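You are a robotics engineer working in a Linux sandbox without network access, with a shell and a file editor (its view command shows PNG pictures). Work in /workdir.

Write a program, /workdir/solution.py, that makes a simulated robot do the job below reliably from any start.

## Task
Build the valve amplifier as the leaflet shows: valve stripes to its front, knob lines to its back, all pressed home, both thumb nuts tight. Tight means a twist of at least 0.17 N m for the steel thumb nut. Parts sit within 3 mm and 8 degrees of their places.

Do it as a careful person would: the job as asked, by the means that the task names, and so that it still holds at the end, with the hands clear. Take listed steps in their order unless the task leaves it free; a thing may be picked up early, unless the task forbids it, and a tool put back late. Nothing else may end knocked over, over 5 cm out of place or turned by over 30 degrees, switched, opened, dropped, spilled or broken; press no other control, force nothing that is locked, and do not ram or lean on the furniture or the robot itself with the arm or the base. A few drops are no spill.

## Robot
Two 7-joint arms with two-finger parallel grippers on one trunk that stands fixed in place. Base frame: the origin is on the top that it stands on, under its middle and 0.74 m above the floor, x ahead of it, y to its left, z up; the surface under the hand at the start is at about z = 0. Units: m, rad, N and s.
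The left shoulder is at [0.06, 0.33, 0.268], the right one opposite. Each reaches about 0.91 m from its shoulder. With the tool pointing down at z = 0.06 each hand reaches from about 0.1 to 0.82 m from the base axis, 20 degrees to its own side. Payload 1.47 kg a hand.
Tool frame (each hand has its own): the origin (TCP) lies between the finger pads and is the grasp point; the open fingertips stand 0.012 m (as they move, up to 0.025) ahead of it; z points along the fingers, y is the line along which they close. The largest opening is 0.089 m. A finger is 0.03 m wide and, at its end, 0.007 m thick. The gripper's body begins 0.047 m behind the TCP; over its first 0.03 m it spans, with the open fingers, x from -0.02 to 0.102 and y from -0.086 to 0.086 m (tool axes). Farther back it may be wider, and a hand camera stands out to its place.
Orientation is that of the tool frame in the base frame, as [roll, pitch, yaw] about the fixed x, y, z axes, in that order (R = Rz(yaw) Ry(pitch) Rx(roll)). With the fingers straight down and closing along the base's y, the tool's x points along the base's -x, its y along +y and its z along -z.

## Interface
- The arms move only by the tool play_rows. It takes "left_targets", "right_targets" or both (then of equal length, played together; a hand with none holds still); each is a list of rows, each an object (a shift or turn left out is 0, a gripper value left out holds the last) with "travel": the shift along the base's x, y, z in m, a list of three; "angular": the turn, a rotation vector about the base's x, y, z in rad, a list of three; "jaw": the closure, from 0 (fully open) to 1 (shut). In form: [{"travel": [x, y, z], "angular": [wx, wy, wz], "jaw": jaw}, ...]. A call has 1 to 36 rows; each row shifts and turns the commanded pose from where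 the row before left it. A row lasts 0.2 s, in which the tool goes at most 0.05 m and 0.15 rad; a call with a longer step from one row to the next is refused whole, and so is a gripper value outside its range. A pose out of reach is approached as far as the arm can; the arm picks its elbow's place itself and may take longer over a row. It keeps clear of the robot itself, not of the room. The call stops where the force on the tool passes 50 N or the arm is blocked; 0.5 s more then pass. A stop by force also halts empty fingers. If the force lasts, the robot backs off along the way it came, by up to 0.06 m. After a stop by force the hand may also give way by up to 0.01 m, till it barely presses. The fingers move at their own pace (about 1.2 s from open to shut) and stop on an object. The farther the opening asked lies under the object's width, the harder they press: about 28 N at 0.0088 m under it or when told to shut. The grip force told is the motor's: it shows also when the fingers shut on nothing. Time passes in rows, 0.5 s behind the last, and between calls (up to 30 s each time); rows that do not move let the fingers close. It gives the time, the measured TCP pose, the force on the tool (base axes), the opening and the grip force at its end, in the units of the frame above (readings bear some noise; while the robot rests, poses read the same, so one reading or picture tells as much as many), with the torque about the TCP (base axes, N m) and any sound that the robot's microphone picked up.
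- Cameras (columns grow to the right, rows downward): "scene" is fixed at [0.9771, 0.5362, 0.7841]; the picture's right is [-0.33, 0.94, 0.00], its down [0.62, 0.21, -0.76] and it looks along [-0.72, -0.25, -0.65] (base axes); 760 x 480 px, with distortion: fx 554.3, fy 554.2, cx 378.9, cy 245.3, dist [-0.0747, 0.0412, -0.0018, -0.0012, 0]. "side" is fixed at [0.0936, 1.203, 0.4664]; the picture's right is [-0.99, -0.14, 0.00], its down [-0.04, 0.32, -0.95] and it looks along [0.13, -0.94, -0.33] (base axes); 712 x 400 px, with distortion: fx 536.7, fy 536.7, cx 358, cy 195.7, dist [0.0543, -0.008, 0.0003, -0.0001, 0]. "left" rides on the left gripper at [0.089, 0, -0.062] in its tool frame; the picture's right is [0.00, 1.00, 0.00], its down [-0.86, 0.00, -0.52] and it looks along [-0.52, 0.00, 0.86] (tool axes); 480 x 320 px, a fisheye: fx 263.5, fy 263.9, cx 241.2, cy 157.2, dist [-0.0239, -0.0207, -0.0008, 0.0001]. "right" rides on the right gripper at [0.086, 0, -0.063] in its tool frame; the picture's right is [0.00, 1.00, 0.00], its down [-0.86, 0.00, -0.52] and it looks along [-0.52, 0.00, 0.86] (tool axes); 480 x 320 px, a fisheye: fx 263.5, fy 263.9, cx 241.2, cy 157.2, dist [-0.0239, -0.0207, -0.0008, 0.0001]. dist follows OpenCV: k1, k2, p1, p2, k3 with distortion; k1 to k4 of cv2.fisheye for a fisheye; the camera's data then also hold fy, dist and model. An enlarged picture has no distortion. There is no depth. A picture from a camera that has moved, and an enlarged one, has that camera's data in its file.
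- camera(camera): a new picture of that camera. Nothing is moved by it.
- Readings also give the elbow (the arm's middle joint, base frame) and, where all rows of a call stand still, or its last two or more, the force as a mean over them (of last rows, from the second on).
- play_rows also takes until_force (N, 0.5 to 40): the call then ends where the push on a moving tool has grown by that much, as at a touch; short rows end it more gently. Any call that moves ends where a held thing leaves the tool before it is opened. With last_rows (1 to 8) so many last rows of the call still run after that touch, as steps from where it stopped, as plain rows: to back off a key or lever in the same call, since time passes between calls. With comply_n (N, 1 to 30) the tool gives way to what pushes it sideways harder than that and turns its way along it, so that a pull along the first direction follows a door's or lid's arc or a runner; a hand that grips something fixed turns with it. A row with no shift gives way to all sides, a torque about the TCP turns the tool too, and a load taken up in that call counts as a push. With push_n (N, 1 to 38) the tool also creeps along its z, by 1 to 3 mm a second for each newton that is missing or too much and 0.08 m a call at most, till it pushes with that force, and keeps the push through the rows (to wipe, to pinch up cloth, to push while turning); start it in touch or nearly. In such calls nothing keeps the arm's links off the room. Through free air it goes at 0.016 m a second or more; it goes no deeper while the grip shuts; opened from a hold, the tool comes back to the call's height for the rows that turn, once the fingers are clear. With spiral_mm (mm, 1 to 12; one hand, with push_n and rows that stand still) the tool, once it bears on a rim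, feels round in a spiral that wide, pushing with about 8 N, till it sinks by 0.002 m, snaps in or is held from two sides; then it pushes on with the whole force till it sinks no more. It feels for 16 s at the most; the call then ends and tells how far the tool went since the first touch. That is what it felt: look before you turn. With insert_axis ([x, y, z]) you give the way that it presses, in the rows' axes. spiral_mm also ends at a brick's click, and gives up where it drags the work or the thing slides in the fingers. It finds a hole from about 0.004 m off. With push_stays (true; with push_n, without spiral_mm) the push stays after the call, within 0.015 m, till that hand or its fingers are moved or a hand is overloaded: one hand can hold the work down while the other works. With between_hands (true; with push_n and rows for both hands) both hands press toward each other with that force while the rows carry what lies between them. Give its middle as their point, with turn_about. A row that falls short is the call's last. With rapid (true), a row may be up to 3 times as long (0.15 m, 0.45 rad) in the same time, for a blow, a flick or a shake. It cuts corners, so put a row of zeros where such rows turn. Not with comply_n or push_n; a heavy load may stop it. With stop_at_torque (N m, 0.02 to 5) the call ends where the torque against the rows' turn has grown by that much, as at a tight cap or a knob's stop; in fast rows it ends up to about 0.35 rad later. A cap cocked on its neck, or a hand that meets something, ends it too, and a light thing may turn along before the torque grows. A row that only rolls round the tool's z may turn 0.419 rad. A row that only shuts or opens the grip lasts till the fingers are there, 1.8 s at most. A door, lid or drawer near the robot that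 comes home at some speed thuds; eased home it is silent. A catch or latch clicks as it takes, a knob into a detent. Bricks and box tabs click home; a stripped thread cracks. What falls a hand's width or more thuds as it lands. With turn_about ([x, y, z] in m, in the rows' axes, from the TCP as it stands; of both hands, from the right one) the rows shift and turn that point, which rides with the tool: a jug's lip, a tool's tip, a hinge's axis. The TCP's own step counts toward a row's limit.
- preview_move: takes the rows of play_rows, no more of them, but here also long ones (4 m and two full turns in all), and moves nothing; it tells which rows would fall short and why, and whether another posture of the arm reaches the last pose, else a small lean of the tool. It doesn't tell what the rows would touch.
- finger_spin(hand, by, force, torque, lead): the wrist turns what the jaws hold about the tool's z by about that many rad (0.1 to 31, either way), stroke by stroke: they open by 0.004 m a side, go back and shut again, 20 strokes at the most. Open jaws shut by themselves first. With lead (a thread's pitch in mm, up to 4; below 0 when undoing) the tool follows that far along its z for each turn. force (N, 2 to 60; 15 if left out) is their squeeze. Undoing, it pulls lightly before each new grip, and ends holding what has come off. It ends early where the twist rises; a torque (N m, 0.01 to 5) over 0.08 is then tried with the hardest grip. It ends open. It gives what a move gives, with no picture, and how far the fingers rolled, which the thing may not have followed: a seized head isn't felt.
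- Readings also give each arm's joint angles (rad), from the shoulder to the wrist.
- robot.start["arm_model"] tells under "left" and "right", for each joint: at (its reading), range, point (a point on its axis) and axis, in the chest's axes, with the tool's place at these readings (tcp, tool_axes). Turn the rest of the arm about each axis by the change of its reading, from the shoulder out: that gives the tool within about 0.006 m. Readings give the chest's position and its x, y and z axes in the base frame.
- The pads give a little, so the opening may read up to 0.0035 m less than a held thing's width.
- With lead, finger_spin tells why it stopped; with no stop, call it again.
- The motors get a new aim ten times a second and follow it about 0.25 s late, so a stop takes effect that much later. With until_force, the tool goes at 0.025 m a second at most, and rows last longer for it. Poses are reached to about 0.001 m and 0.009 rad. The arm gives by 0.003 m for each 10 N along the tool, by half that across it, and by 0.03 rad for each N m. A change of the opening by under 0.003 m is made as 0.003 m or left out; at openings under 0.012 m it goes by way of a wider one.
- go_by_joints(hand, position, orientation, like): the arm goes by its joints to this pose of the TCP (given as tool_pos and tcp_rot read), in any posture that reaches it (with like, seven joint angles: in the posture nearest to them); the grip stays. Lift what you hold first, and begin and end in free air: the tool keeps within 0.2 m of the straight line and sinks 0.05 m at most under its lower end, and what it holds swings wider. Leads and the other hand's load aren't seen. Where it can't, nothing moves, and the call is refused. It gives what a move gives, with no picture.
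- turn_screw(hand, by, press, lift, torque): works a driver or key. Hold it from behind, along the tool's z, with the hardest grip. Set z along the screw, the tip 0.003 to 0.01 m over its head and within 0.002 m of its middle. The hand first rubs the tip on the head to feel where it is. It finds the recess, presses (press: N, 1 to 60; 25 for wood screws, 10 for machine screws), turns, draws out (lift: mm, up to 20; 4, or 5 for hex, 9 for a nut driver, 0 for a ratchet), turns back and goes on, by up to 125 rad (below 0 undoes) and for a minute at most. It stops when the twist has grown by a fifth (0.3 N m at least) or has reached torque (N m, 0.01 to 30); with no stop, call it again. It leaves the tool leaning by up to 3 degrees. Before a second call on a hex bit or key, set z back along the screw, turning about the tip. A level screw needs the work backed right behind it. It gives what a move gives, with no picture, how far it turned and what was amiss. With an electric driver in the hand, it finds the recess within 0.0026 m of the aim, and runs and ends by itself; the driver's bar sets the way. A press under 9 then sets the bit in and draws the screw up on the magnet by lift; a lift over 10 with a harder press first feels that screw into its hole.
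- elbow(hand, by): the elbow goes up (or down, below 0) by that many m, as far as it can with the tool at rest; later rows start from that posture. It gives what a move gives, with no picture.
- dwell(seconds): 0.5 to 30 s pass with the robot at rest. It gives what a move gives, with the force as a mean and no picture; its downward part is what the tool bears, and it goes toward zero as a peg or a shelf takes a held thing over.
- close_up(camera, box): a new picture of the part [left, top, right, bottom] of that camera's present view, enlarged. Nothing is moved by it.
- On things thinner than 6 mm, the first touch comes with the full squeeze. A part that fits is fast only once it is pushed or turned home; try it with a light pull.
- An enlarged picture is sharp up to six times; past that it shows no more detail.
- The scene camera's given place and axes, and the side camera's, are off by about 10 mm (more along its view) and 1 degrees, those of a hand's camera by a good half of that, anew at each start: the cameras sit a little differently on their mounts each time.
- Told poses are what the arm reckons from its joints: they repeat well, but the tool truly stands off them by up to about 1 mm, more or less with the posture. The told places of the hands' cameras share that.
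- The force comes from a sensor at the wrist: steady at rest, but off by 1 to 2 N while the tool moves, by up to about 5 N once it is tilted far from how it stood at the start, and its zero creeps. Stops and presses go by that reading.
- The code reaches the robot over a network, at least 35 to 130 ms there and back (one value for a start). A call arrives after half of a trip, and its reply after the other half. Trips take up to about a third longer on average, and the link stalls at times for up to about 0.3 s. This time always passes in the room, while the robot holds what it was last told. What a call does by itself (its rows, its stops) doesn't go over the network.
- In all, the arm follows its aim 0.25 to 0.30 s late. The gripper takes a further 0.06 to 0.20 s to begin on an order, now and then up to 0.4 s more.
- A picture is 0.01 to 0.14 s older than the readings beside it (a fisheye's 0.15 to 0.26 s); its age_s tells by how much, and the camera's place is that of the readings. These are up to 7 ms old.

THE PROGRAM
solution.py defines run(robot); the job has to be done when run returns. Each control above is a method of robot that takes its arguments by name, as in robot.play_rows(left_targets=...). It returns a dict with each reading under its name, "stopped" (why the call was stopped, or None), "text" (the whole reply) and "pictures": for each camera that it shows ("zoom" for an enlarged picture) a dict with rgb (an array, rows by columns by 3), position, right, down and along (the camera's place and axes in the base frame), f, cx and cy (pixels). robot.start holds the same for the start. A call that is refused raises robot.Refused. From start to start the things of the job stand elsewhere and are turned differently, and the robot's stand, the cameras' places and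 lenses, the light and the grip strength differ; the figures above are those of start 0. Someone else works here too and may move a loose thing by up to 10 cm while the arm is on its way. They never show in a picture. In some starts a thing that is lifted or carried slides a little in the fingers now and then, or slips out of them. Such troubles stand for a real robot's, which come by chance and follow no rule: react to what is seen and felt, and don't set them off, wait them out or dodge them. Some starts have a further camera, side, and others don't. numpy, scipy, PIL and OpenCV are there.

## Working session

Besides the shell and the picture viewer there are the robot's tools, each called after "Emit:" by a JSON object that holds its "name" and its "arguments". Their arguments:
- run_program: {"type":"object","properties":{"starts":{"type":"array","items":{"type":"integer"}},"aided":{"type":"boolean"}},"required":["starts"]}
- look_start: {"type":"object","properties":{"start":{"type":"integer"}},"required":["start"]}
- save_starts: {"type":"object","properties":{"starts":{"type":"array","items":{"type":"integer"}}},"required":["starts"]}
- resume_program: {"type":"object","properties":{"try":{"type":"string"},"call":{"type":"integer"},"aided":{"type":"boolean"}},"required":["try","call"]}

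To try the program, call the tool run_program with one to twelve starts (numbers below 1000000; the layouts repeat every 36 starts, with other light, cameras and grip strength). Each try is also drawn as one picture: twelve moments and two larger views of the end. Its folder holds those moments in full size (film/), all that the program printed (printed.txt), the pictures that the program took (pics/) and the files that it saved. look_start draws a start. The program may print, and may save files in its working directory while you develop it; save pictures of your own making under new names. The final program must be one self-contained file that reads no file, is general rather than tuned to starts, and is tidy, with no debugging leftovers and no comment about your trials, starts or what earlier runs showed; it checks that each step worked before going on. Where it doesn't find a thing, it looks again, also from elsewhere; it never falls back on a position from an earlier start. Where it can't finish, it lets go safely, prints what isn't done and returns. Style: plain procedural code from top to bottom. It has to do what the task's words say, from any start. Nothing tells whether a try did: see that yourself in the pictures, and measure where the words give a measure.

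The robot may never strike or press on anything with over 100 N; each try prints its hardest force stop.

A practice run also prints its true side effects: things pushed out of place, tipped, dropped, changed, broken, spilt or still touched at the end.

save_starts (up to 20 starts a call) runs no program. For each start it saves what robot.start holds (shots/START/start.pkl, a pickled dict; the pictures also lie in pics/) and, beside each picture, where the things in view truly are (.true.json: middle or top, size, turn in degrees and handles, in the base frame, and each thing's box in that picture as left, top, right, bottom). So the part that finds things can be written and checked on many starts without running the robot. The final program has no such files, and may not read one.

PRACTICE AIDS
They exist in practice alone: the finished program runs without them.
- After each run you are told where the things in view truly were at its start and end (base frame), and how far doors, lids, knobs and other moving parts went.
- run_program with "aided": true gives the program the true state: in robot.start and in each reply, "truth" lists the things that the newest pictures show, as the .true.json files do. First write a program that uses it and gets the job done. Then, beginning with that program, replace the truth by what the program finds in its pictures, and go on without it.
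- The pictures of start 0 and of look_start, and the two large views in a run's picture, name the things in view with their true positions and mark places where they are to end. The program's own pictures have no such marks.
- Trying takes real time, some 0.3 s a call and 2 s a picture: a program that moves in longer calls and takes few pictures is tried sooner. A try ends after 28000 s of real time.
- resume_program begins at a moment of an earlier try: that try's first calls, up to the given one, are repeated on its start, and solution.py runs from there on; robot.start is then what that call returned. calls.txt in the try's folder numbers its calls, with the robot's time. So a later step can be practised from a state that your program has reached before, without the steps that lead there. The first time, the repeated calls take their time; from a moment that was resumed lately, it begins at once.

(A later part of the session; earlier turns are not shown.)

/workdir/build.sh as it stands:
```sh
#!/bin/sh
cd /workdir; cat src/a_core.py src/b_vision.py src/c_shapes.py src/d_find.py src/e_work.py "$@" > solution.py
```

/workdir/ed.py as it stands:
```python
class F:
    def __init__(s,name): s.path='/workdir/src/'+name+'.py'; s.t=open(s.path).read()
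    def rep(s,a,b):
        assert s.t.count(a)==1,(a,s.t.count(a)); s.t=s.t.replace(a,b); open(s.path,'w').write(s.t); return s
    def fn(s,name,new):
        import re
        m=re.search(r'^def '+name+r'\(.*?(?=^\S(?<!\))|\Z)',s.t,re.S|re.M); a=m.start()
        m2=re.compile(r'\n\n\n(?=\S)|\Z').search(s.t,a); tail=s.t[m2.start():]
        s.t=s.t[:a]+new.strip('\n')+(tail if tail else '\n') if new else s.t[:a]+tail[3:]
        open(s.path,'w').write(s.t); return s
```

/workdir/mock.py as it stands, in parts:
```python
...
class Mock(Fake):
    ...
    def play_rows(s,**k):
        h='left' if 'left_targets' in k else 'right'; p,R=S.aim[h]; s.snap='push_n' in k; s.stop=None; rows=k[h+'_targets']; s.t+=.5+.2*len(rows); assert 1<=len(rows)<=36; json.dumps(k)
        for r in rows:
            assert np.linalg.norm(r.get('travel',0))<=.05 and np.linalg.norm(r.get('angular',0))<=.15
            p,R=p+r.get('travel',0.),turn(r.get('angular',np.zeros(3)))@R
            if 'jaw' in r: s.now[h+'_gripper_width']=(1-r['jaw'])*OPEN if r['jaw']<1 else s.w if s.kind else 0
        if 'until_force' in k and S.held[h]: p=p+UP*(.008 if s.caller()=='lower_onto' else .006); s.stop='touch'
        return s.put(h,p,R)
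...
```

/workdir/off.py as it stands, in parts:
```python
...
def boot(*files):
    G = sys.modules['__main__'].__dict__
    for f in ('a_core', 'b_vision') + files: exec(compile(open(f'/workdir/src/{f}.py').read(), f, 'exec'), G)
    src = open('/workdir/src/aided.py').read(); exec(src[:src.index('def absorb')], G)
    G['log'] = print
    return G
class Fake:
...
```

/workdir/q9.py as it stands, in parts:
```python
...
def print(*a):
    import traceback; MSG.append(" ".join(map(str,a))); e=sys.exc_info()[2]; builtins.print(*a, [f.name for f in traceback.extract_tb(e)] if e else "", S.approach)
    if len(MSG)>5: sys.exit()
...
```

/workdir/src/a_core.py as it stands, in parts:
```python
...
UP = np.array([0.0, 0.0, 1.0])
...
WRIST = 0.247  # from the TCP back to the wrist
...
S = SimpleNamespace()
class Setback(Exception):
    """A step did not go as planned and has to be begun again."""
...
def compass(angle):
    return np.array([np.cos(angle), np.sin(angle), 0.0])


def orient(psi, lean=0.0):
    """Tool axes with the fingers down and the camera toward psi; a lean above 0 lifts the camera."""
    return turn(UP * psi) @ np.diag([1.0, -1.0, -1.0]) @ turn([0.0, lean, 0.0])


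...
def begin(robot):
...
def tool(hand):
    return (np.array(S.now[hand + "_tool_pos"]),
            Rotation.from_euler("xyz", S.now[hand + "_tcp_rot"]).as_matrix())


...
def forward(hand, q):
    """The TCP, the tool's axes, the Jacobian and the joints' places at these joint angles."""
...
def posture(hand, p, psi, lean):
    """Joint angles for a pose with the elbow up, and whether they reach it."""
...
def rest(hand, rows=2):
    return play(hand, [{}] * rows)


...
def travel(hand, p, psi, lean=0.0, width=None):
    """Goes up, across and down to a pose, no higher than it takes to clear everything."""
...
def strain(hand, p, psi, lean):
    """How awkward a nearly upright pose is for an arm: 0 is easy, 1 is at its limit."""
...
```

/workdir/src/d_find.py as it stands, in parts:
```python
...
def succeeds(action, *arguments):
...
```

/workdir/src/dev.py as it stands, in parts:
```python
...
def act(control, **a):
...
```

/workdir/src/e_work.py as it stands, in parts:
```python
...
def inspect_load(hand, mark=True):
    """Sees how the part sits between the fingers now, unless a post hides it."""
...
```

Emit:
{"name": "resume_program", "arguments": {"try": "030_start286", "call": 103}}

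```text
start 286: the program ran to its end; ended at 255 s after 7 calls; force stops 0; side effects: va knob0 is still touched; picture: runs/031_start286/film.png
truly, at the start (base frame, m): amplifier chassis middle [0.259, 0.195, 0.085], turned -91.0 degrees; valve shield middle [0.446, 0.458, 0.042], turned 45.0 degrees; valve shield middle [0.466, 0.345, 0.019], turned 4.0 degrees; valve guard middle [0.32, -0.165, 0.031], turned 0.0 degrees; short valve middle [0.21, 0.441, 0.047], turned -66.0 degrees; short valve middle [0.286, 0.531, 0.047], turned -121.0 degrees; tall valve middle [0.211, 0.531, 0.055], turned -81.0 degrees; tall valve middle [0.355, 0.485, 0.055], turned -106.0 degrees; fat valve middle [0.285, 0.441, 0.058], turned -56.0 degrees; cream knob middle [0.239, -0.033, 0.018], turned 137.0 degrees; cream knob middle [0.22, -0.09, 0.018], turned -110.0 degrees; cream knob middle [0.3, -0.03, 0.018], turned -130.0 degrees; red lamp cap middle [0.3, -0.09, 0.018], turned -90.0 degrees; steel thumb nut middle [0.436, -0.031, 0.018], turned 37.0 degrees; steel thumb nut middle [0.42, -0.09, 0.018], turned -90.0 degrees; amplifier leaflet middle [0.58, 0.2, 0.133], turned -90.0 degrees
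truly, at the end (base frame, m): amplifier chassis middle [0.259, 0.195, 0.085], turned -91.0 degrees; valve shield middle [0.446, 0.458, 0.042], turned 45.0 degrees; valve shield middle [0.466, 0.345, 0.019], turned 4.0 degrees; valve guard middle [0.32, -0.165, 0.031], turned 0.0 degrees; short valve middle [0.21, 0.441, 0.047], turned -66.0 degrees; short valve middle [0.286, 0.531, 0.047], turned -121.0 degrees; tall valve middle [0.211, 0.531, 0.055], turned -81.0 degrees; tall valve middle [0.355, 0.485, 0.055], turned -106.0 degrees; fat valve middle [0.285, 0.441, 0.058], turned -56.0 degrees; cream knob middle [0.199, 0.301, 0.1], turned -90.0 degrees; cream knob middle [0.22, -0.09, 0.018], turned -110.0 degrees; cream knob middle [0.3, -0.03, 0.018], turned -130.0 degrees; red lamp cap middle [0.3, -0.09, 0.018], turned -90.0 degrees; steel thumb nut middle [0.436, -0.031, 0.018], turned 37.0 degrees; steel thumb nut middle [0.42, -0.09, 0.018], turned -90.0 degrees; valve board middle [0.315, 0.485, 0.011], turned -91.0 degrees
[[-3.05433, 3.05433], [-2.02458, 2.05949], [-3.05433, 3.05433], [-0.05236, 3.15905], [-3.05433, 3.05433], [-1.65806, 3.10669], [-3.05433, 3.05433]]
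start [0.2013, 0.3009, 0.1005] [-0.138, -1.183, 0.391, 3.159, 0.401, 1.288, 0.024] [-0.1878, 0.275, 0.4239] ["left joints allow a turn about the tool's z of: [2.967, 0.0]"]
every row is in reach
down [0.2007, 0.3017, 0.0995] [-0.155, -1.189, 0.412, 3.163, 0.419, 1.293, 0.007] [-0.1881, 0.2699, 0.4221] ["left joints allow a turn about the tool's z of: [2.967, 0.0]"]
up [0.2009, 0.3014, 0.1198] [-0.178, -1.225, 0.379, 3.114, 0.379, 1.374, 0.005] [-0.1921, 0.2651, 0.4131] ["left joints allow a turn about the tool's z of: [2.967, -0.873]"]
elbow [0.2011, 0.3013, 0.12] [0.648, -1.318, -0.604, 3.1, -0.508, 1.436, 0.78] [-0.1387, 0.5179, 0.3829] []
every row is in reach
elbow [0.2011, 0.3011, 0.1198] [0.86, -1.477, -0.806, 3.072, -0.7, 1.592, 0.983] [-0.0989, 0.5731, 0.3319] []
every row is in reach
```

```bash
cd /workdir; ./build.sh; cat > u3.py <<'EOF'
from off import *
G=boot('c_shapes','d_find','e_work')
begin(Fake('029_start259'))
np.set_printoptions(precision=3,suppress=True,linewidth=200)
print(np.array(S.arms['left']['point'])+S.chest); print(S.shoulder)
h='left'
q=np.array([-0.138, -1.183, 0.391, 3.159, 0.401, 1.288, 0.024]); p,R,_,pts=forward(h,q); print(p,pts)
S.arms['left']['range'][3][1]=3.6
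for z in (0.027,0.05,0.083,0.1,0.125):
  for r in (0.13,0.14,0.15,0.16,0.18):
    row=[]
    for lean in (0,-.12,-.24):
      for tw in (0,.4,.8):
        p=S.shoulder[h]*[1,1,0]+r*compass(-.2)+z*UP
        q,ok=posture(h,p,-.2+tw,lean)
        w=p-WRIST*orient(-.2+tw,lean)[:,2]
        row.append('%.2f%s/%.2f'%(q[3],' ' if ok else '!',strain(h,p,-.2+tw,lean)))
    print(z,r,' '.join(row))
EOF
OMP_NUM_THREADS=1 python u3.py
```

```text
[[ 0.06   0.33   0.268]
 [ 0.06   0.33   0.268]
 [-0.051  0.539  0.441]
 [-0.013  0.529  0.476]
 [ 0.266  0.371  0.618]
 [ 0.266  0.371  0.618]
 [ 0.328  0.327  0.521]]
{'left': array([0.06 , 0.33 , 0.268]), 'right': array([ 0.06 , -0.33 ,  0.268])}
[0.202 0.301 0.101] [[ 0.06   0.33   0.268]
 [ 0.06   0.33   0.268]
 [-0.208  0.293  0.379]
 [-0.188  0.275  0.424]
 [ 0.156  0.296  0.355]
 [ 0.156  0.296  0.355]
 [ 0.219  0.304  0.25 ]]
0.027 0.13 3.50 /1.64 3.50 /1.64 3.50 /1.64 3.34 /1.10 3.34 /1.13 3.37 /1.50 3.22 /0.57 3.23 /0.70 3.27 /1.50
0.027 0.14 3.43 /1.45 3.43 /1.45 3.43 /1.45 3.30 /0.92 3.31 /0.95 3.33 /1.30 3.19 /0.39 3.20 /0.50 3.23 /1.30
0.027 0.15 3.38 /1.27 3.38 /1.27 3.38 /1.27 3.26 /0.74 3.27 /0.77 3.29 /0.90 3.15 /0.21 3.16 /0.27 3.20 /0.90
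0.027 0.16 3.34 /1.09 3.34 /1.09 3.34 /1.09 3.23 /0.55 3.23 /0.59 3.25 /0.69 3.12 /0.02 3.13 /0.09 3.16 /0.50
0.027 0.18 3.26 /0.73 3.26 /0.73 3.26 /0.73 3.16 /0.19 3.16 /0.23 3.18 /0.33 3.05 /0.00 3.06 /0.00 3.10 /0.00
0.05 0.13 3.45 /1.64 3.45 /1.64 3.45 /1.64 3.31 /1.10 3.32 /1.13 3.34 /1.50 3.20 /0.57 3.21 /0.70 3.25 /1.50
0.05 0.14 3.40 /1.45 3.40 /1.45 3.40 /1.45 3.28 /0.92 3.28 /0.95 3.31 /1.30 3.17 /0.39 3.18 /0.50 3.22 /1.30
0.05 0.15 3.36 /1.27 3.36 /1.27 3.36 /1.27 3.24 /0.74 3.25 /0.77 3.27 /0.90 3.14 /0.21 3.15 /0.27 3.18 /0.90
0.05 0.16 3.32 /1.09 3.32 /1.09 3.32 /1.09 3.21 /0.55 3.22 /0.59 3.24 /0.69 3.10 /0.02 3.12 /0.09 3.15 /0.50
0.05 0.18 3.25 /0.73 3.25 /0.73 3.25 /0.73 3.14 /0.19 3.15 /0.23 3.17 /0.33 3.04 /0.00 3.05 /0.00 3.09 /0.00
0.083 0.13 3.35 /1.64 3.35 /1.64 3.35 /1.64 3.25 /1.10 3.25 /1.13 3.27 /1.50 3.15 /0.57 3.16 /0.70 3.20 /1.50
0.083 0.14 3.32 /1.45 3.32 /1.45 3.32 /1.45 3.22 /0.92 3.23 /0.95 3.25 /1.30 3.12 /0.39 3.13 /0.50 3.17 /1.30
0.083 0.15 3.29 /1.27 3.29 /1.27 3.29 /1.27 3.19 /0.74 3.20 /0.77 3.22 /0.90 3.09 /0.21 3.11 /0.27 3.14 /0.90
0.083 0.16 3.26 /1.09 3.26 /1.09 3.26 /1.09 3.16 /0.55 3.17 /0.59 3.19 /0.69 3.06 /0.02 3.08 /0.09 3.11 /0.50
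0.083 0.18 3.20 /0.73 3.20 /0.73 3.20 /0.73 3.10 /0.19 3.11 /0.23 3.13 /0.33 3.00 /0.00 3.02 /0.00 3.05 /0.00
0.1 0.13 3.30 /1.64 3.30 /1.64 3.30 /1.64 3.21 /1.10 3.21 /1.13 3.23 /1.50 3.12 /0.57 3.13 /0.70 3.16 /1.50
0.1 0.14 3.28 /1.45 3.28 /1.45 3.28 /1.45 3.18 /0.92 3.19 /0.95 3.21 /1.30 3.09 /0.39 3.10 /0.50 3.13 /1.30
0.1 0.15 3.25 /1.27 3.25 /1.27 3.25 /1.27 3.16 /0.74 3.16 /0.77 3.18 /0.90 3.06 /0.21 3.08 /0.27 3.11 /0.90
0.1 0.16 3.22 /1.09 3.22 /1.09 3.22 /1.09 3.13 /0.55 3.13 /0.59 3.15 /0.69 3.04 /0.02 3.05 /0.09 3.08 /0.50
0.1 0.18 3.17 /0.73 3.17 /0.73 3.17 /0.73 3.07 /0.19 3.08 /0.23 3.10 /0.33 2.98 /0.00 2.99 /0.00 3.02 /0.00
0.125 0.13 3.22 /1.64 3.22 /1.64 3.22 /1.64 3.14 /1.10 3.15 /1.13 3.16 /1.50 3.06 /0.57 3.07 /0.70 3.10 /1.50
0.125 0.14 3.20 /1.45 3.20 /1.45 3.20 /1.45 3.12 /0.92 3.13 /0.95 3.14 /1.30 3.04 /0.39 3.05 /0.50 3.08 /1.30
0.125 0.15 3.18 /1.27 3.18 /1.27 3.18 /1.27 3.10 /0.74 3.10 /0.77 3.12 /0.90 3.01 /0.21 3.02 /0.27 3.05 /0.90
0.125 0.16 3.16 /1.09 3.16 /1.09 3.16 /1.09 3.07 /0.55 3.08 /0.59 3.10 /0.69 2.99 /0.02 3.00 /0.09 3.03 /0.50
0.125 0.18 3.12 /0.73 3.12 /0.73 3.12 /0.73 3.02 /0.19 3.03 /0.23 3.05 /0.33 2.93 /0.00 2.94 /0.00 2.98 /0.00
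```

```bash
cd /workdir; for r in runs/02[1-9]_*; do [ -f $r/log.txt ] && awk -v R=$r '/DONE GAIN/{exit} /lower_onto\/(travel|feel_along|lower_onto)|press_home/{print R, $0}' $r/log.txt | awk '{x=$7; gsub(/[\[,]/,"",x); if (x+0<0.212 && x+0>0.1) print}' | cut -c1-170; done | head -70
```

```text
runs/021_start106 [164s c74]  . lower_onto/travel l [0.2001, 0.3018, 0.1165] F [0.0, 0.2, -0.4] w 0.0216 q3,7 -0.115 0.38 
runs/021_start106 [168s c78]  . lower_onto/feel_along l [0.2013, 0.3015, 0.0926] F [1.1, -0.5, -0.1] w 0.0216 q3,7 -0.637 0.742  TOUCH; 
runs/021_start106 [173s c82]  . press_home/straighten l [0.2022, 0.3012, 0.0853] F [-0.4, 0.3, 0.3] w 0.0216 q3,7 -0.822 0.857 
runs/021_start106 [176s c83]  . fit_load/press_home l [0.2026, 0.3014, 0.0836] F [-10.7, 0.5, 24.8] w 0.0216 q3,7 -0.834 0.857 heard: snap
runs/021_start85 [132s c71]  . lower_onto/travel l [0.2106, 0.3098, 0.1178] F [-0.1, 0.1, 0.0] w 0.0216 q3,7 -0.312 0.525 
runs/021_start85 [136s c75]  . lower_onto/feel_along l [0.2118, 0.3097, 0.0939] F [-0.4, -0.4, 0.7] w 0.0216 q3,7 -0.501 0.654  TOUCH; 
runs/021_start85 [143s c80]  . press_home/straighten l [0.2112, 0.31, 0.0845] F [-2.1, -1.8, 1.6] w 0.0216 q3,7 -0.661 0.757 
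runs/021_start85 [145s c81]  . fit_load/press_home l [0.2112, 0.3096, 0.0831] F [-13.4, -3.2, 24.0] w 0.0216 q3,7 -0.67 0.757 heard: snap
runs/021_start98 [127s c68]  . lower_onto/travel l [0.2008, 0.322, 0.1171] F [0.2, -0.1, -0.3] w 0.0216 q3,7 -0.538 0.604 
runs/021_start98 [130s c72]  . lower_onto/feel_along l [0.2036, 0.3227, 0.0951] F [0.2, -0.3, 0.1] w 0.0216 q3,7 -0.609 0.576  TOUCH; 
runs/021_start98 [139s c77]  . press_home/straighten l [0.204, 0.3219, 0.0858] F [-2.7, 0.7, 1.3] w 0.0216 q3,7 -0.75 0.668 
runs/021_start98 [142s c78]  . fit_load/press_home l [0.2044, 0.3222, 0.0832] F [-9.8, -1.5, 22.4] w 0.0216 q3,7 -0.763 0.667 heard: snap
runs/022_start152 [181s c90]  . lower_onto/travel l [0.1999, 0.2956, 0.1161] F [0.1, -0.1, -0.3] w 0.0216 q3,7 -0.559 0.737 
runs/022_start152 [186s c94]  . lower_onto/feel_along l [0.2003, 0.2951, 0.0873] F [0.0, 0.6, -0.4] w 0.0216 q3,7 -0.684 0.716  TOUCH; 
runs/022_start152 [190s c97]  . fit_load/press_home l [0.2006, 0.2954, 0.084] F [-11.7, 5.0, 23.2] w 0.0216 q3,7 -0.777 0.775 heard: snap
runs/022_start155 [171s c87]  . lower_onto/travel l [0.2115, 0.3285, 0.1172] F [0.1, -0.4, -0.1] w 0.0216 q3,7 -0.401 0.37 
runs/022_start164 [195s c96]  . lower_onto/travel l [0.2039, 0.3062, 0.1169] F [-0.2, -0.2, -0.2] w 0.0215 q3,7 -0.407 0.681 
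runs/022_start164 [199s c100]  . lower_onto/feel_along l [0.204, 0.3056, 0.0942] F [-0.1, -0.1, 0.0] w 0.0215 q3,7 -0.588 0.768  TOUCH; 
runs/022_start164 [206s c104]  . fit_load/press_home l [0.2038, 0.3055, 0.0834] F [-13.1, -3.9, 26.3] w 0.0215 q3,7 -0.82 0.901 heard: snap
runs/023_start171 [194s c98]  . lower_onto/travel l [0.2009, 0.3253, 0.1158] F [0.3, 0.0, -0.5] w 0.0216 q3,7 -0.401 0.545 
runs/023_start171 [198s c102]  . lower_onto/feel_along l [0.2022, 0.3253, 0.0948] F [0.2, 0.1, 0.3] w 0.0216 q3,7 -0.426 0.529  TOUCH; 
runs/023_start171 [204s c106]  . press_home/straighten l [0.2033, 0.3262, 0.0854] F [1.1, 0.1, -0.2] w 0.0216 q3,7 -0.442 0.511 
runs/023_start171 [206s c107]  . fit_load/press_home l [0.204, 0.326, 0.0841] F [-10.1, -1.9, 25.4] w 0.0216 q3,7 -0.45 0.503 heard: snap
runs/023_start188 [191s c93]  . lower_onto/travel l [0.1972, 0.2967, 0.1151] F [0.2, -0.1, -0.1] w 0.0216 q3,7 -0.438 0.656 
runs/023_start188 [196s c97]  . lower_onto/feel_along l [0.1991, 0.2966, 0.085] F [0.0, 0.0, 0.8] w 0.0216 q3,7 -0.846 0.885  TOUCH; 
runs/023_start188 [199s c99]  . fit_load/press_home l [0.1992, 0.2964, 0.0839] F [-9.1, -0.4, 23.0] w 0.0216 q3,7 -0.853 0.885 heard: snap
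runs/023_start191 [202s c100]  . lower_onto/travel l [0.2117, 0.3269, 0.1173] F [-0.4, 0.4, -0.3] w 0.0217 q3,7 -0.236 0.25 
runs/024_start179 [342s c168]  . lower_onto/travel l [0.2068, 0.2863, 0.1159] F [-0.1, -0.2, -0.1] w 0.0221 q3,7 -0.044 -0.469 
runs/024_start179 [345s c171]  . lower_onto/lower_onto l [0.2076, 0.2852, 0.1001] F [0.2, -0.1, 0.3] w 0.0221 q3,7 -0.042 -0.447 
runs/024_start179 [346s c172]  . lower_onto/feel_along l [0.2073, 0.2852, 0.0949] F [-0.1, 0.0, 0.4] w 0.0221 q3,7 -0.044 -0.445  TOUCH; 
runs/024_start179 [353s c177]  . press_home/straighten l [0.2071, 0.2855, 0.0858] F [-2.3, 1.6, 2.5] w 0.0221 q3,7 -0.037 -0.428 
runs/024_start179 [355s c178]  . fit_load/press_home l [0.2068, 0.2855, 0.0843] F [-12.0, 6.2, 24.9] w 0.0221 q3,7 -0.033 -0.424 heard: snap
runs/025_start236 [214s c110]  . lower_onto/travel l [0.2031, 0.3063, 0.1171] F [-0.5, 0.1, 0.0] w 0.0216 q3,7 -0.157 0.494 
runs/025_start236 [216s c113]  . lower_onto/lower_onto l [0.2042, 0.3065, 0.1017] F [-0.2, 0.2, 0.2] w 0.0216 q3,7 -0.248 0.532 
runs/025_start236 [218s c114]  . lower_onto/feel_along l [0.2034, 0.3064, 0.0945] F [-0.6, -0.4, 0.2] w 0.0216 q3,7 -0.559 0.744  TOUCH; 
runs/025_start236 [224s c118]  . press_home/straighten l [0.2038, 0.3059, 0.0859] F [-2.8, -0.9, 1.9] w 0.0216 q3,7 -0.803 0.899 
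runs/025_start236 [226s c119]  . fit_load/press_home l [0.2047, 0.3062, 0.0836] F [-13.7, -0.4, 24.2] w 0.0216 q3,7 -0.819 0.895 heard: snap
runs/026_start242 [372s c180]  . lower_onto/travel l [0.2048, 0.3218, 0.1164] F [-0.1, -0.3, 0.4] w 0.0216 q3,7 -0.328 0.494 
runs/026_start242 [375s c183]  . lower_onto/lower_onto l [0.2056, 0.3219, 0.0996] F [0.1, -0.2, 0.3] w 0.0216 q3,7 -0.346 0.501 
runs/026_start242 [376s c184]  . lower_onto/feel_along l [0.2057, 0.3218, 0.0949] F [0.1, -0.6, 0.7] w 0.0216 q3,7 -0.349 0.497  TOUCH; 
runs/026_start242 [385s c189]  . press_home/straighten l [0.2054, 0.3231, 0.0854] F [-2.7, -0.1, 2.1] w 0.0216 q3,7 -0.363 0.478 
runs/026_start242 [387s c190]  . fit_load/press_home l [0.2052, 0.3233, 0.0837] F [-12.7, -1.3, 24.8] w 0.0216 q3,7 -0.368 0.473 heard: snap
runs/026_start243 [426s c204]  . lower_onto/travel l [0.2014, 0.3241, 0.1168] F [0.2, -0.1, 0.0] w 0.022 q3,7 -0.819 0.304 
runs/026_start243 [428s c207]  . lower_onto/lower_onto l [0.2027, 0.3237, 0.1012] F [0.1, 0.1, 0.3] w 0.022 q3,7 -0.887 0.297 
runs/026_start243 [431s c208]  . lower_onto/feel_along l [0.203, 0.3236, 0.0854] F [-0.5, 0.0, 0.8] w 0.022 q3,7 -0.96 0.29  TOUCH; 
runs/026_start243 [432s c210]  . press_home/straighten l [0.2034, 0.3239, 0.0854] F [-2.2, -1.0, 1.1] w 0.022 q3,7 -0.962 0.305 
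runs/026_start243 [435s c211]  . fit_load/press_home l [0.2033, 0.3238, 0.0838] F [-11.5, -2.6, 24.0] w 0.022 q3,7 -0.972 0.305 heard: snap
runs/028_start251 [221s c100]  . lower_onto/travel l [0.2069, 0.2906, 0.1183] F [0.0, 0.2, -0.4] w 0.0217 q3,7 0.414 0.068 
runs/028_start251 [226s c104]  . lower_onto/feel_along l [0.2084, 0.2911, 0.0958] F [0.3, 0.4, 0.3] w 0.0217 q3,7 -1.072 1.218  TOUCH; 
runs/028_start251 [233s c109]  . fit_load/press_home l [0.2077, 0.2909, 0.0834] F [-7.0, -0.8, 23.7] w 0.0217 q3,7 -1.131 1.208 heard: snap
runs/028_start252 [197s c97]  . lower_onto/travel l [0.2098, 0.3216, 0.1171] F [-0.1, 0.4, -0.3] w 0.0218 q3,7 -0.337 0.457 
runs/028_start252 [202s c101]  . lower_onto/feel_along l [0.2103, 0.3216, 0.086] F [-0.7, -0.1, 0.3] w 0.0218 q3,7 -0.637 0.63  TOUCH; 
runs/028_start252 [204s c103]  . fit_load/press_home l [0.2105, 0.3217, 0.084] F [-12.1, -1.9, 24.4] w 0.0218 q3,7 -0.651 0.632 heard: snap
runs/029_start260 [189s c94]  . lower_onto/travel l [0.1979, 0.2962, 0.1164] F [-0.2, -0.1, -0.1] w 0.0216 q3,7 -0.428 0.649 
runs/029_start260 [193s c98]  . lower_onto/feel_along l [0.1999, 0.2968, 0.0945] F [-0.5, -0.6, -0.2] w 0.0216 q3,7 -0.646 0.763  TOUCH; 
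runs/029_start260 [198s c102]  . press_home/straighten l [0.2004, 0.2969, 0.0857] F [-1.7, -2.2, 1.0] w 0.0216 q3,7 -0.866 0.892 
runs/029_start260 [200s c103]  . fit_load/press_home l [0.2005, 0.2968, 0.0835] F [-10.7, -1.1, 25.4] w 0.0216 q3,7 -0.88 0.883 heard: snap
```

```bash
cd /workdir; cat > solution.py <<'EOF'
import numpy as np
def show(tag, r):
    print(tag, r.get('left_tool_pos'), r.get('left_tcp_rot'), r.get('left_joint angles'), r.get('left_elbow'), r.get('left_wrist_force'), r['time_s'], [l for l in r['text'].split('\n') if not l.startswith(('left_', 'left j', 'right_', 'chest', 'time_s'))])
def run(robot):
    show('up', robot.play_rows(left_targets=[{'travel': [0, 0, 0.008]}] * 2))
    for by in (-0.1, -0.05, -0.05):
        show('elbow', robot.elbow(hand='left', by=by))
    show('down', robot.play_rows(left_targets=[{'travel': [0, 0, -0.008]}] * 2 + [{}] * 2))
    show('feel', robot.play_rows(left_targets=[{'travel': [0, 0, -0.0015]}] * 16, until_force=3))
    show('up', robot.play_rows(left_targets=[{'travel': [0, 0, 0.02]}] * 4))
    robot.camera(camera='scene')
EOF
```

```text
(no output)
```

Emit:
{"name": "resume_program", "arguments": {"try": "030_start286", "call": 103}}

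```text
start 286: the program ran to its end; ended at 259 s after 8 calls; force stops 0; side effects: va knob0 is still touched; picture: runs/032_start286/film.png
truly, at the start (base frame, m): amplifier chassis middle [0.259, 0.195, 0.085], turned -91.0 degrees; valve shield middle [0.446, 0.458, 0.042], turned 45.0 degrees; valve shield middle [0.466, 0.345, 0.019], turned 4.0 degrees; valve guard middle [0.32, -0.165, 0.031], turned 0.0 degrees; short valve middle [0.21, 0.441, 0.047], turned -66.0 degrees; short valve middle [0.286, 0.531, 0.047], turned -121.0 degrees; tall valve middle [0.211, 0.531, 0.055], turned -81.0 degrees; tall valve middle [0.355, 0.485, 0.055], turned -106.0 degrees; fat valve middle [0.285, 0.441, 0.058], turned -56.0 degrees; cream knob middle [0.239, -0.033, 0.018], turned 137.0 degrees; cream knob middle [0.22, -0.09, 0.018], turned -110.0 degrees; cream knob middle [0.3, -0.03, 0.018], turned -130.0 degrees; red lamp cap middle [0.3, -0.09, 0.018], turned -90.0 degrees; steel thumb nut middle [0.436, -0.031, 0.018], turned 37.0 degrees; steel thumb nut middle [0.42, -0.09, 0.018], turned -90.0 degrees; amplifier leaflet middle [0.58, 0.2, 0.133], turned -90.0 degrees
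truly, at the end (base frame, m): amplifier chassis middle [0.259, 0.195, 0.085], turned -91.0 degrees; valve shield middle [0.446, 0.458, 0.042], turned 45.0 degrees; valve shield middle [0.466, 0.345, 0.019], turned 4.0 degrees; valve guard middle [0.32, -0.165, 0.031], turned 0.0 degrees; short valve middle [0.21, 0.441, 0.047], turned -66.0 degrees; short valve middle [0.286, 0.531, 0.047], turned -121.0 degrees; tall valve middle [0.211, 0.531, 0.055], turned -81.0 degrees; tall valve middle [0.355, 0.485, 0.055], turned -106.0 degrees; fat valve middle [0.285, 0.441, 0.058], turned -56.0 degrees; cream knob middle [0.198, 0.301, 0.145], turned -90.0 degrees; cream knob middle [0.22, -0.09, 0.018], turned -110.0 degrees; cream knob middle [0.3, -0.03, 0.018], turned -130.0 degrees; red lamp cap middle [0.3, -0.09, 0.018], turned -90.0 degrees; steel thumb nut middle [0.436, -0.031, 0.018], turned 37.0 degrees; steel thumb nut middle [0.42, -0.09, 0.018], turned -90.0 degrees; valve board middle [0.315, 0.485, 0.011], turned -91.0 degrees
up [0.2014, 0.3016, 0.1167] [3.138, 0.121, 0.173] [-0.159, -1.213, 0.365, 3.122, 0.368, 1.353, 0.019] [-0.1911, 0.2709, 0.4171] [0.2, 0.1, 0.1] 248.8 []
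elbow [0.2015, 0.3014, 0.1163] [3.14, 0.121, 0.171] [0.897, -1.517, -0.855, 3.074, -0.75, 1.623, 1.021] [-0.09, 0.5821, 0.3182] [0.2, 0.3, 0.1] 250.8 []
elbow [0.2015, 0.3012, 0.1166] [3.14, 0.121, 0.171] [1.014, -1.648, -0.939, 3.054, -0.836, 1.751, 1.133] [-0.059, 0.6029, 0.2759] [0.3, 0.3, 0.3] 251.9 []
elbow [0.2015, 0.3013, 0.1165] [3.14, 0.121, 0.173] [1.127, -1.796, -1.0, 3.033, -0.904, 1.892, 1.241] [-0.0249, 0.613, 0.23] [0.1, 0.4, 0.2] 253.0 []
down [0.2009, 0.3009, 0.1006] [3.14, 0.121, 0.171] [1.047, -1.751, -1.063, 3.075, -0.958, 1.827, 1.185] [-0.0469, 0.6069, 0.241] [0.4, 0.3, 0.4] 254.5 []
feel [0.201, 0.3012, 0.0853] [3.138, 0.121, 0.171] [0.993, -1.737, -1.145, 3.105, -1.037, 1.799, 1.154] [-0.0598, 0.601, 0.2411] [0.1, 0.3, 1.3] 257.6 ["stopped in row 12 (left hand): the force on the tool changed by as much as was asked; the commanded pose now lies on the row's line, as far along as the tool got"]
up [0.201, 0.3013, 0.1653] [3.138, 0.121, 0.171] [1.203, -1.695, -0.78, 2.927, -0.691, 1.883, 1.253] [-0.012, 0.619, 0.269] [0.2, 0.4, 0.1] 259.0 []
```

```bash
cd /workdir; python - <<'EOF'
from ed import F
F('a_core').rep('''def by_joints(hand, p, psi, lean):''','''def unfold(hand):
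    """Swings out an elbow that is bent nearly to its limit, so that the hand can sink further."""
    drop = S.now[hand + "_elbow"][2] - 0.34
    if S.now[hand + "_joint angles"][3] > S.arms[hand]["range"][3][1] - 0.06 and drop > 0.03:
        act("elbow", hand=hand, by=-float(drop))
        S.aim[hand] = tool(hand)
        rest(hand)


def by_joints(hand, p, psi, lean):''')
F('e_work').rep('''        travel(hand, *hover)
        inspect_load(hand)
''','''        travel(hand, *hover)
        succeeds(unfold, hand)
        inspect_load(hand)
''')
F('dev').rep("'q3,7', r[h + '_joint angles'][2],","'q3,4,7', r[h + '_joint angles'][2], r[h + '_joint angles'][3],")
EOF
grep -n "def succeeds" -A10 src/*.py; cat > src/firstknobs.py <<'EOF'
STEPS = STEPS[:2]
EOF
./build.sh src/dev.py src/firstknobs.py; cat src/d_find.py
```

```text
src/d_find.py:209:def succeeds(action, *arguments):
src/d_find.py-210-    try:
src/d_find.py-211-        action(*arguments)
src/d_find.py-212-    except Setback as setback:
src/d_find.py-213-        print("Setback:", setback)
src/d_find.py-214-        return False
src/d_find.py-215-    return True
src/d_find.py-216-
src/d_find.py-217-
src/d_find.py-218-def at_depths(view, part):
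src/d_find.py-219-    """The part nearer and farther along the line of sight, as a camera that is not calibrated may see it."""


# ---------------------------------------------------------------- finding things

# How far the axis of a part that has toppled leans, in degrees: on level ground, and propped on an edge.
TOPPLED = {"knob": (100, 180), "cap": (90, 125, 180), "nut": (52, 90, 180), "shield": (90,),
           "short": (92,), "tall": (92,), "fat": (85,)}
PROPPED = {kind: (25, 70, 115, 155) if PARTS[kind]["height"] < 0.03 else (50, 70, 110, 130) for kind in TOPPLED}
RIVALS = (VALVES + ("shield",), ("knob", "cap", "nut"), ("guard",))
CONVINCING = 0.32
# Bands of the surface (two heights, two radii), and the least and most red : green, blue : green and brightness.
COLOURS = {
    "knob": ([(0, 0.018, 0.003, 1)], (0.95, 0.6, 0.7), (1.33, 0.92, 9.0)),
    "cap": ([(0.01, 0.0165, 0, 1), (0, 0, 0, 0.003)], (2.0, 0.0, 0.0), (99.0, 9.0, 9.0)),
    "nut": ([(0.006, 0.016, 0.012, 1), (0.004, 0.017, 0.005, 1)], (0.88, 0.65, 0.45), (1.35, 1.15, 9.0)),
    "shield": ([(0, 0.066, 0.019, 1)], (0.88, 0.55, 0.45), (1.45, 1.15, 9.0)),
    **{kind: ([(PARTS[kind]["height"] - 0.009, 1, 0, 1)], (0.88, 0.58, 0.2), (1.38, 1.15, 0.95)) for kind in VALVES},
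}
STATIONS = {"left": (0.7, 0.5, 0.3, 0.1, -0.1), "right": (-0.3, -0.5)}


def rested(kind, R, level):
    """A part turned like this that rests at this level, its middle over the origin."""
    part = thing(kind, [0, 0, 0], R)
    return dict(part, p=level * UP - middle(part) * [1, 1, 0] - UP * (HULLS[kind] @ R[2]).min())


def resting_poses(kind, tilts, level, step):
    """The part with its axis leaning by each of the tilts, all round; upright if there are none."""
    if not tilts:
        return [rested(kind, S.chassis["R"], level)]
    step = 10 if PARTS[kind]["height"] > 0.03 else step
    return [rested(kind, turn(UP * yaw) @ turn([0, np.radians(tilt), 0]), level) for tilt in tilts
            for yaw in np.radians(np.arange(0, 1 if tilt == 180 else 180 if kind == "shield" else 360, step))]


def rivals(kind):
    return next(group for group in RIVALS if kind in group)


def open_places(view, level, step, band=1.0):
    """The places over the table at this level that the view shows, in square patches."""
    places = grid(0.42, step) + np.r_[view["at"][:2], level]
    places = places[(places[:, 0] > 0.04) & (abs(places[:, 1] - view["at"][1]) < band)]
    if level >= DECK:
        places = places[(abs(local(S.chassis, places))[:, :2] < [0.16, 0.095]).all(1)]
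    places = places[in_frame(view, places + 0.01 * UP, 12)]
    places = places[~hidden(view, places + 0.01 * UP)] * [1, 1, 0]
    patch = places[:, :2] // 0.13 @ [1, 100]
    return [places[patch == k] for k in np.unique(patch)]


def promise(view, part, shifts):
    """How much the view looks like the part after each of the shifts."""
    kind = part["kind"]
    score = likeness(view, part, thinned(view, part, 3.0)[:60], shifts, likeness_maps(view, 3))
    core = strokes(HULLS[kind][np.linspace(0, len(HULLS[kind]) - 1, 30).astype(int)] * [0.6, 0.6, 1], UP)
    if kind == "chassis":
        light, dark = (strokes(np.array([[x + dx, y, SOCKET_TOP] for x in SOCKETS for dx, y in spots]), UP)
                       for spots in (((-0.005, 0), (0, 0.005), (0.005, 0)), ((0.026, 0), (-0.026, 0), (0, -0.03))))
        for points, sign in ((light, 0.3), (dark, -0.3)):
            score = score + sign * likeness(view, part, points, shifts, lightness_maps(view))
    elif kind == "shield" and not is_upright(part):
        angles = heading(local(part, view["at"])) + np.linspace(-0.9, 0.9, 9)
        streaks = strokes(polar(angles[:, None], 0.0193, np.linspace(0.005, 0.061, 6)).reshape(-1, 3), UP)
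        score = score + 0.6 * likeness(view, part, streaks, shifts, sheen_maps(view))
    elif kind in TURNED and not is_upright(part):
        score = score + 0.3 * likeness(view, part, core, shifts, standout_maps(view))
    if kind in TURNED and "earlier" in view:
        around = ring(*middle(part), PARTS[kind]["radius"] + PARTS[kind]["height"] / 2 + 0.004, 0.008)
        score = score + 0.6 * likeness(view, part, core, shifts, novelty_maps(view))
        score = score - 0.48 * likeness(view, thing(kind, np.zeros(3), np.eye(3)), around, shifts, novelty_maps(view))
    return score


def best_places(view, shapes, patches, count, gap):
    """The poses of the shapes, anywhere in the patches, that the view bears out best."""
    scores, which = [], []
    for places in patches:
        centre = places.mean(0)
        table = np.array([promise(view, shifted(shape, centre), places - centre) for shape in shapes])
        scores.append(table.max(0))
        which.append(table.argmax(0))
    if not patches:
        return []
    scores, which, places = np.concatenate(scores), np.concatenate(which), np.vstack(patches)
    return [dict(shifted(shapes[which[k]], places[k]), score=scores[k]) for k in peaks(scores, places, count, gap)]


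def find_large(views, kind, level=0.0):
    """Sightings of the chassis, the leaflet or the guard in wide pictures, the likeliest first."""
    slope = turn([LEAFLET_SLOPE * (kind == "leaflet"), 0, 0])
    shapes = [thing(kind, level * UP, turn(UP * yaw) @ slope)
              for yaw in np.radians(np.arange(0, 180 if kind == "guard" else 360, 5))]
    found = []
    for view in (screened(view) for view in views if view["dist"] is not None):
        found += [(guess, view) for guess in best_places(view, shapes, open_places(view, level, 0.008, 0.13), 4, 0.03)]
    found.sort(key=lambda pair: -pair[0]["score"])
    fits = []
    for guess, view in found[:8]:
        guesses = [shifted(guess, 0, UP * yaw) for yaw in (-0.04, 0, 0.04) + (np.pi,) * (kind == "chassis")]
        fits.append(locate(view, guesses, 0.016, [0.004, 0.004, 0.004, 0.01, 0.01, 0.03], 2))
    return sorted(fits, key=lambda t: -t["score"])


def looks_right(view, part):
    """Whether the colours are those of the part's kind."""
    if part["kind"] == "chassis":
        sockets = np.array([[x, 0, SOCKET_TOP] for x in SOCKETS])
        shown = in_frame(view, place_of(part, sockets), 20) & ~hidden(view, place_of(part, sockets))
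        keyway, rear, deck = (colours_at(view, part, sockets + [0, y, 0]).mean(1) + 1 for y in (-0.0135, 0.0135, 0.025))
        return shown.sum() > 1 and np.median((rear / deck)[shown]) > 1.3 and np.median((keyway / rear)[shown]) < 0.85
    bands, least, most = COLOURS[part["kind"]]
    red, green, blue = np.transpose([tint(view, part, *band) for band in bands])
    colours = np.c_[red / green, blue / green, green / max(np.median(view["rgb"][::8, ::8]), 65)]
    return bool(((colours > least) & (colours < most)).all(1).any())


def candidates(views, kinds, toppled, level):
    """Where the enlarged pictures seem to show parts of these kinds."""
    found = []
    for view in (screened(view) for view in views if view["dist"] is None):
        patches = open_places(view, level, 0.004 if toppled else 0.003)
        for kind in kinds:
            shapes = resting_poses(kind, TOPPLED[kind] * toppled, level, 30)
            for guess in best_places(view, shapes, patches, 16, 0.012):
                whole = in_frame(view, place_of(guess, HULLS[kind]), 0).mean() > 0.8
                likely = guess["score"] > 0.7 and "earlier" in view or guess["score"] > 0.1 and looks_right(view, guess)
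                if whole and likely and not is_ruled_out(guess):
                    part = fit(view, guess, [0.003, 0.003, 0.003] + [0.15 * toppled] * 3, 0.002)
                    found.append(dict(part, score=part["score"] + part["proof"] + guess["score"], level=level))
        view["cache"].clear()
    return found


def is_taken(part):
    """Whether a known part, a socket or the mains switch is in that place already."""
    def spine(t):
        return place_of(t, np.linspace(0.2, 0.8, 10)[:, None] * UP * PARTS[t["kind"]]["height"])

    fixtures = place_of(S.chassis, [[MAINS, FRONT_ROW, 0.065]] + [[x, 0, 0.06] for x in SOCKETS])
    if PARTS[part["kind"]]["height"] < 0.03 and cdist(fixtures, [middle(part)]).min() < 0.018:
        return True
    return any(cdist(spine(t), spine(part)).min() < 0.7 * (PARTS[t["kind"]]["radius"] + PARTS[part["kind"]]["radius"])
               for t in known_things() if t["kind"] in COLOURS)


def is_ruled_out(part):
    """Whether it is known that no such part is there."""
    cups = [cup["p"] for cup in S.cups if part["kind"] not in VALVES]
    barren = [middle(t) for t in S.barren if t["kind"] in rivals(part["kind"])]
    return is_taken(part) or any(apart(p, middle(part)) < 0.014 for p in cups + barren)


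def aliases(part):
    """The poses that look alike from afar, since the sockets and the guard's holes repeat."""
    return [shifted(part, x * part["R"][:, 0], UP * yaw) for x in SOCKETS
            for yaw in ((0, np.pi) if part["kind"] == "chassis" else (0,))]


def best_of(fits):
    return max(fits, key=lambda t: t["score"], default=dict(score=0.0))


def overview(hand, y):
    """A wide picture and two enlarged halves of it, from high over a strip of the table."""
    take_turn(hand)
    psi, lean = side(hand) * np.sign(side(hand) * y - 0.2) * np.pi / 2, 0.32
    p = np.array([0.38, y, 0.45]) - orient(psi, lean) @ S.mount[hand][0]
    here = S.aim[hand][0]
    if hand in S.parked or here[2] < 0.33 or apart(here, p) > 0.3 or abs(wrap(attitude(hand)[0] - psi)) > 1:
        swing(hand, p, psi, lean)
    move(hand, [(p, psi, lean)], width=0.0)
    if S.held[hand] is None and opening(hand) > 0.005:
        set_fingers(hand, 0.0)
    views = [snapshot(hand, box) for box in (None, (55, 0, 255, 200), (225, 0, 425, 200))]
    first = S.first_views.setdefault((hand, y), views)
    return views if first is views else [dict(view, earlier=earlier) for view, earlier in zip(views, first)]


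def is_in_sight(hand, p, R, target):
    """Whether a hand at this pose has the target well in view, and near enough."""
    view = dict(camera_at(hand, p, R), screens=[(t, BOXES[t["kind"]]) for t in known_things()])
    u, v = project(view, target) - [view["cx"], view["cy"]]
    distance = np.linalg.norm(target - view["at"])
    return (abs(u) < 130 and -115 < v < 15 and 0.25 < distance < 0.48 and apart(target, view["at"]) > 0.25 * distance
            and not hidden(view, target[None] + 0.003 * UP)[0])


def look_at(points, margin, anew=False):
    """An enlarged picture of some points, from where a hand is or, if need be or anew, from elsewhere."""
    target = np.atleast_2d(points).mean(0)
    hands = S.calibrated or HANDS
    for hand in hands:
        if hand not in S.parked and not anew and is_in_sight(hand, *tool(hand), target):
            return zoom(hand, points, margin)
    cloud, options = obstacles(), []
    for hand, psi, lean in product(hands, np.radians(np.arange(0, 360, 30)), (0.0, 0.22, 0.45)):
        p = viewpoint(hand, target, psi, lean, 0.28 if anew else 0.38)
        detour = 0.3 * abs(abs(wrap(psi - attitude(hand)[0])) - 1.5 * anew) + (hand in S.parked)
        blind = not is_in_sight(hand, p, orient(psi, lean), target)
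        options.append((awkwardness(hand, cloud, p, psi, lean, 0.0) + detour + 5 * blind, hand, psi, lean, p))
    for cost, hand, psi, lean, p in sorted(options, key=lambda option: option[0])[:3]:
        if cost < 20 and succeeds(travel, hand, p, psi, lean, 0.0):
            return zoom(hand, points, margin)
    raise Setback("no hand gets a view of that place")


def succeeds(action, *arguments):
    try:
        action(*arguments)
    except Setback as setback:
        print("Setback:", setback)
        return False
    return True


def at_depths(view, part):
    """The part nearer and farther along the line of sight, as a camera that is not calibrated may see it."""
    ray = unit(part["p"] + SOCKET_TOP * UP - view["at"])
    return [shifted(part, depth * ray) for depth in np.linspace(-0.036, 0.036, 7)]


def confirmed(guess, anew=False):
    """The chassis or the guard as a closer look shows it, if it does."""
    kind = guess["kind"]
    height = SOCKET_TOP if kind == "chassis" else 0.0
    try:
        view = look_at(place_of(guess, [[-0.145, 0, height], [0.145, 0, height]]), 0.04, anew)
    except Setback:
        return None
    view = screened(view) if kind == "guard" else view
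    fits = [locate(view, at_depths(view, alias), 0.026, [0.004, 0.004, 0.005, 0.01, 0.01, 0.03], 2)
            for alias in aliases(guess)]
    best = best_of(t for t in fits if kind == "guard" or looks_right(view, t))
    return best if best["score"] > (0.42 if kind == "guard" else 0.52) else None


def find_chassis(views):
    """Finds the chassis, and calibrates on it the cameras of the hands that reach it."""
    for anew, guess in product((False, True), find_large(views, "chassis")[:5]):
        seen = confirmed(guess, anew)
        if seen:
            S.chassis = thing("chassis", seen["p"] * [1, 1, 0], turn(UP * heading(seen["R"][:, 0])))
            for hand in HANDS[::-1]:
                if apart(S.chassis["p"], S.shoulder[hand]) < 0.66:
                    calibrate(hand)
            if S.calibrated:
                return
            S.chassis = None
    raise Setback("the chassis does not show clearly")


def calibrate(hand):
    """Looks at the sockets from several sides to learn how the camera sits and just where the chassis is."""
    centre = min(SOCKETS[1:4], key=lambda x: abs(x) + strain(hand, place_of(S.chassis, [x, 0, 0.14]),
                                                              bearing(hand, S.chassis["p"]) + 2.1, 0.0))
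    spot = place_of(S.chassis, [centre, 0, 0])
    sockets = place_of(S.chassis, [[centre + x, 0, SOCKET_TOP] for x in SOCKETS[1:4]])
    spread, sightings = [0.003, 0.003, 0.004, 0.01, 0.01, 0.02], []
    for twist, height, back in ((-2.1, 0.25, 0.04), (-2.1, 0.14, 0.0), (0.0, 0.14, 0.0), (2.1, 0.14, 0.0)):
        psi = bearing(hand, spot) + twist
        if succeeds(travel, hand, spot + height * UP - back * compass(psi), psi, 0.0, OPEN):
            view = zoom(hand, sockets, 0.03)
            seen = fit(view, locate(view, at_depths(view, S.chassis), 0.022, spread), spread, 0.0003)
            if seen["score"] > 0.55:
                sightings.append((view, seen))
            elif not sightings:
                return
    if len(sightings) >= 3:
        S.trim[hand], S.chassis = solve_trim(sightings, centre)
        S.calibrated.append(hand)


def shortfall(kind):
    """How many more parts of a kind the leaflet asks for than are known."""
    known = [t["kind"] for t in S.loose + list(S.held.values()) if t] + [step[1] for step in S.fitted]
    return [step[1] for step in STEPS].count(kind) - known.count(kind)


def missing(kind):
    return shortfall(kind) > 0


def recognise(view, guess):
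    """The part that an enlarged picture shows near the guess, among those that look alike from afar."""
    level, ray, kinds = guess["level"], middle(guess) - view["at"], rivals(guess["kind"])
    likely = [kind for kind in kinds if kind == guess["kind"] or missing(kind)]

    def in_line(shape, point):
        return shifted(shape, (view["at"] + ray * (point - view["at"])[2] / ray[2]) * [1, 1, 0])

    def sighting(kind, tilts):
        guesses = [in_line(shape, middle(shape)) for shape in resting_poses(kind, tilts, level, 15)]
        seen = locate(view, guesses, 0.018, [0.003, 0.003, 0.0015] + [0.15 * bool(tilts)] * 3, 10 if tilts else 3)
        if abs(lowest(seen) - level) > 0.01 or not looks_right(view, seen):
            return dict(seen, **UNSEEN)
        if kind == "nut" and lacks_knurls(view, seen):
            return dict(seen, **UNSEEN)
        odds = (1.0 if kind in likely else 0.65) * (1.5 if abs(seen["R"][2, 2]) > 0.97 else 1.0)
        return dict(seen, level=level, evidence=seen["evidence"] * odds)

    cup = in_line(thing("cup", UP * BOARD, np.eye(3)), UP * 0.02)
    cup = locate(view, [cup], 0.018, [0.003, 0.003, 0.0015, 0, 0, 0])
    fits = [sighting(kind, tilts) for kind in kinds for tilts in ((), TOPPLED[kind])]
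    if 0.25 < best_of(fits)["score"] < 0.5:
        fits += [sighting(kind, PROPPED[kind]) for kind in likely]
    return max(fits + [dict(cup, proof=0.0, evidence=1.5 * cup["evidence"])], key=lambda t: t["evidence"])


def is_proven(part):
    """A nut's knurled rim shows less clearly than the other outlines."""
    return part["proof"] > CONVINCING * (0.75 if part["kind"] == "nut" else 1.0)


def take_stock(guesses, tries):
    """Has a closer look at the likeliest guesses, and lists the parts that it bears out."""
    for guess in sorted(guesses, key=lambda t: -t["score"]):
        if tries == 0 or not any(missing(t["kind"]) for t in guesses):
            return
        if is_ruled_out(guess) or not any(missing(kind) for kind in rivals(guess["kind"])):
            continue
        try:
            part = recognise(screened(look_at(middle(guess), 0.06)), guess)
            if 0.55 * CONVINCING < part["proof"] < CONVINCING:
                part = recognise(screened(look_at(middle(part), 0.05, True)), part)
        except Setback:
            part = dict(guess, **UNSEEN)
        if is_proven(part) and not is_taken(part):
            S.loose.append(part)
        else:
            S.barren.append(guess)
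            tries -= 1


def find_guard(views, level):
    for guess in find_large(views, "guard", level)[:2]:
        seen = confirmed(guess) if missing("guard") and guess["score"] > CONVINCING else None
        if seen:
            S.loose.append(seen)


def survey():
    """Finds the chassis, the leaflet and the parts."""
    views = [view for hand in HANDS for y in STATIONS[hand] for view in overview(hand, y)]
    find_chassis(views)
    views = [retrimmed(view, S.trim[view["hand"]]) for view in views]
    leaflet = best_of(find_large(views, "leaflet"))
    S.leaflet = leaflet if leaflet["score"] > 0.55 else None
    find_guard(views, 0.02)
    for kinds in RIVALS[:2]:
        take_stock(candidates(views, kinds, False, 0.007), 3)
    for kind in filter(missing, RIVALS[0] + RIVALS[1]):
        take_stock(candidates(views, [kind], True, 0.004), 6)
    S.barren = []


def search_for(kind):
    """Looks for a part that is not where it was: first near there, then everywhere."""
    S.loose = [t for t in S.loose if shortfall(t["kind"]) >= 0]
    last, lacking = S.last_seen.get(kind, S.chassis["p"]), shortfall(kind)
    levels = (0.005, DECK) + (GUARD_TOP,) * is_fitted("guard")
    stations = [(hand, y) for hand in HANDS for y in STATIONS[hand]]
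    seen = []
    for hand, y in sorted(stations, key=lambda s: abs(s[1] - last[1]) + (s[0] not in S.calibrated)):
        views = overview(hand, y)
        if kind == "guard":
            for level in (0.02, 0.003):
                find_guard(views, level)
        else:
            take_stock([guess for toppled in (False, True) for level in levels
                        for guess in candidates(views, [kind], toppled, level)], 4)
        if shortfall(kind) < lacking:
            return
        seen += [{key: value for key, value in view.items() if key != "earlier"} for view in views]
    for toppled in (False, True) * (kind != "guard"):
        take_stock(candidates(seen, [kind], toppled, 0.005), 10)
    if shortfall(kind) == lacking:
        S.barren = []
```

```bash
cd /workdir; cat > src/firstknobs.py <<'EOF'
_co = carry_out
def carry_out(*step):
    if len(S.fitted) >= 2: raise Setback('short test ends here')
    _co(*step)
EOF
./build.sh src/dev.py src/firstknobs.py
```

```text
(no output)
```

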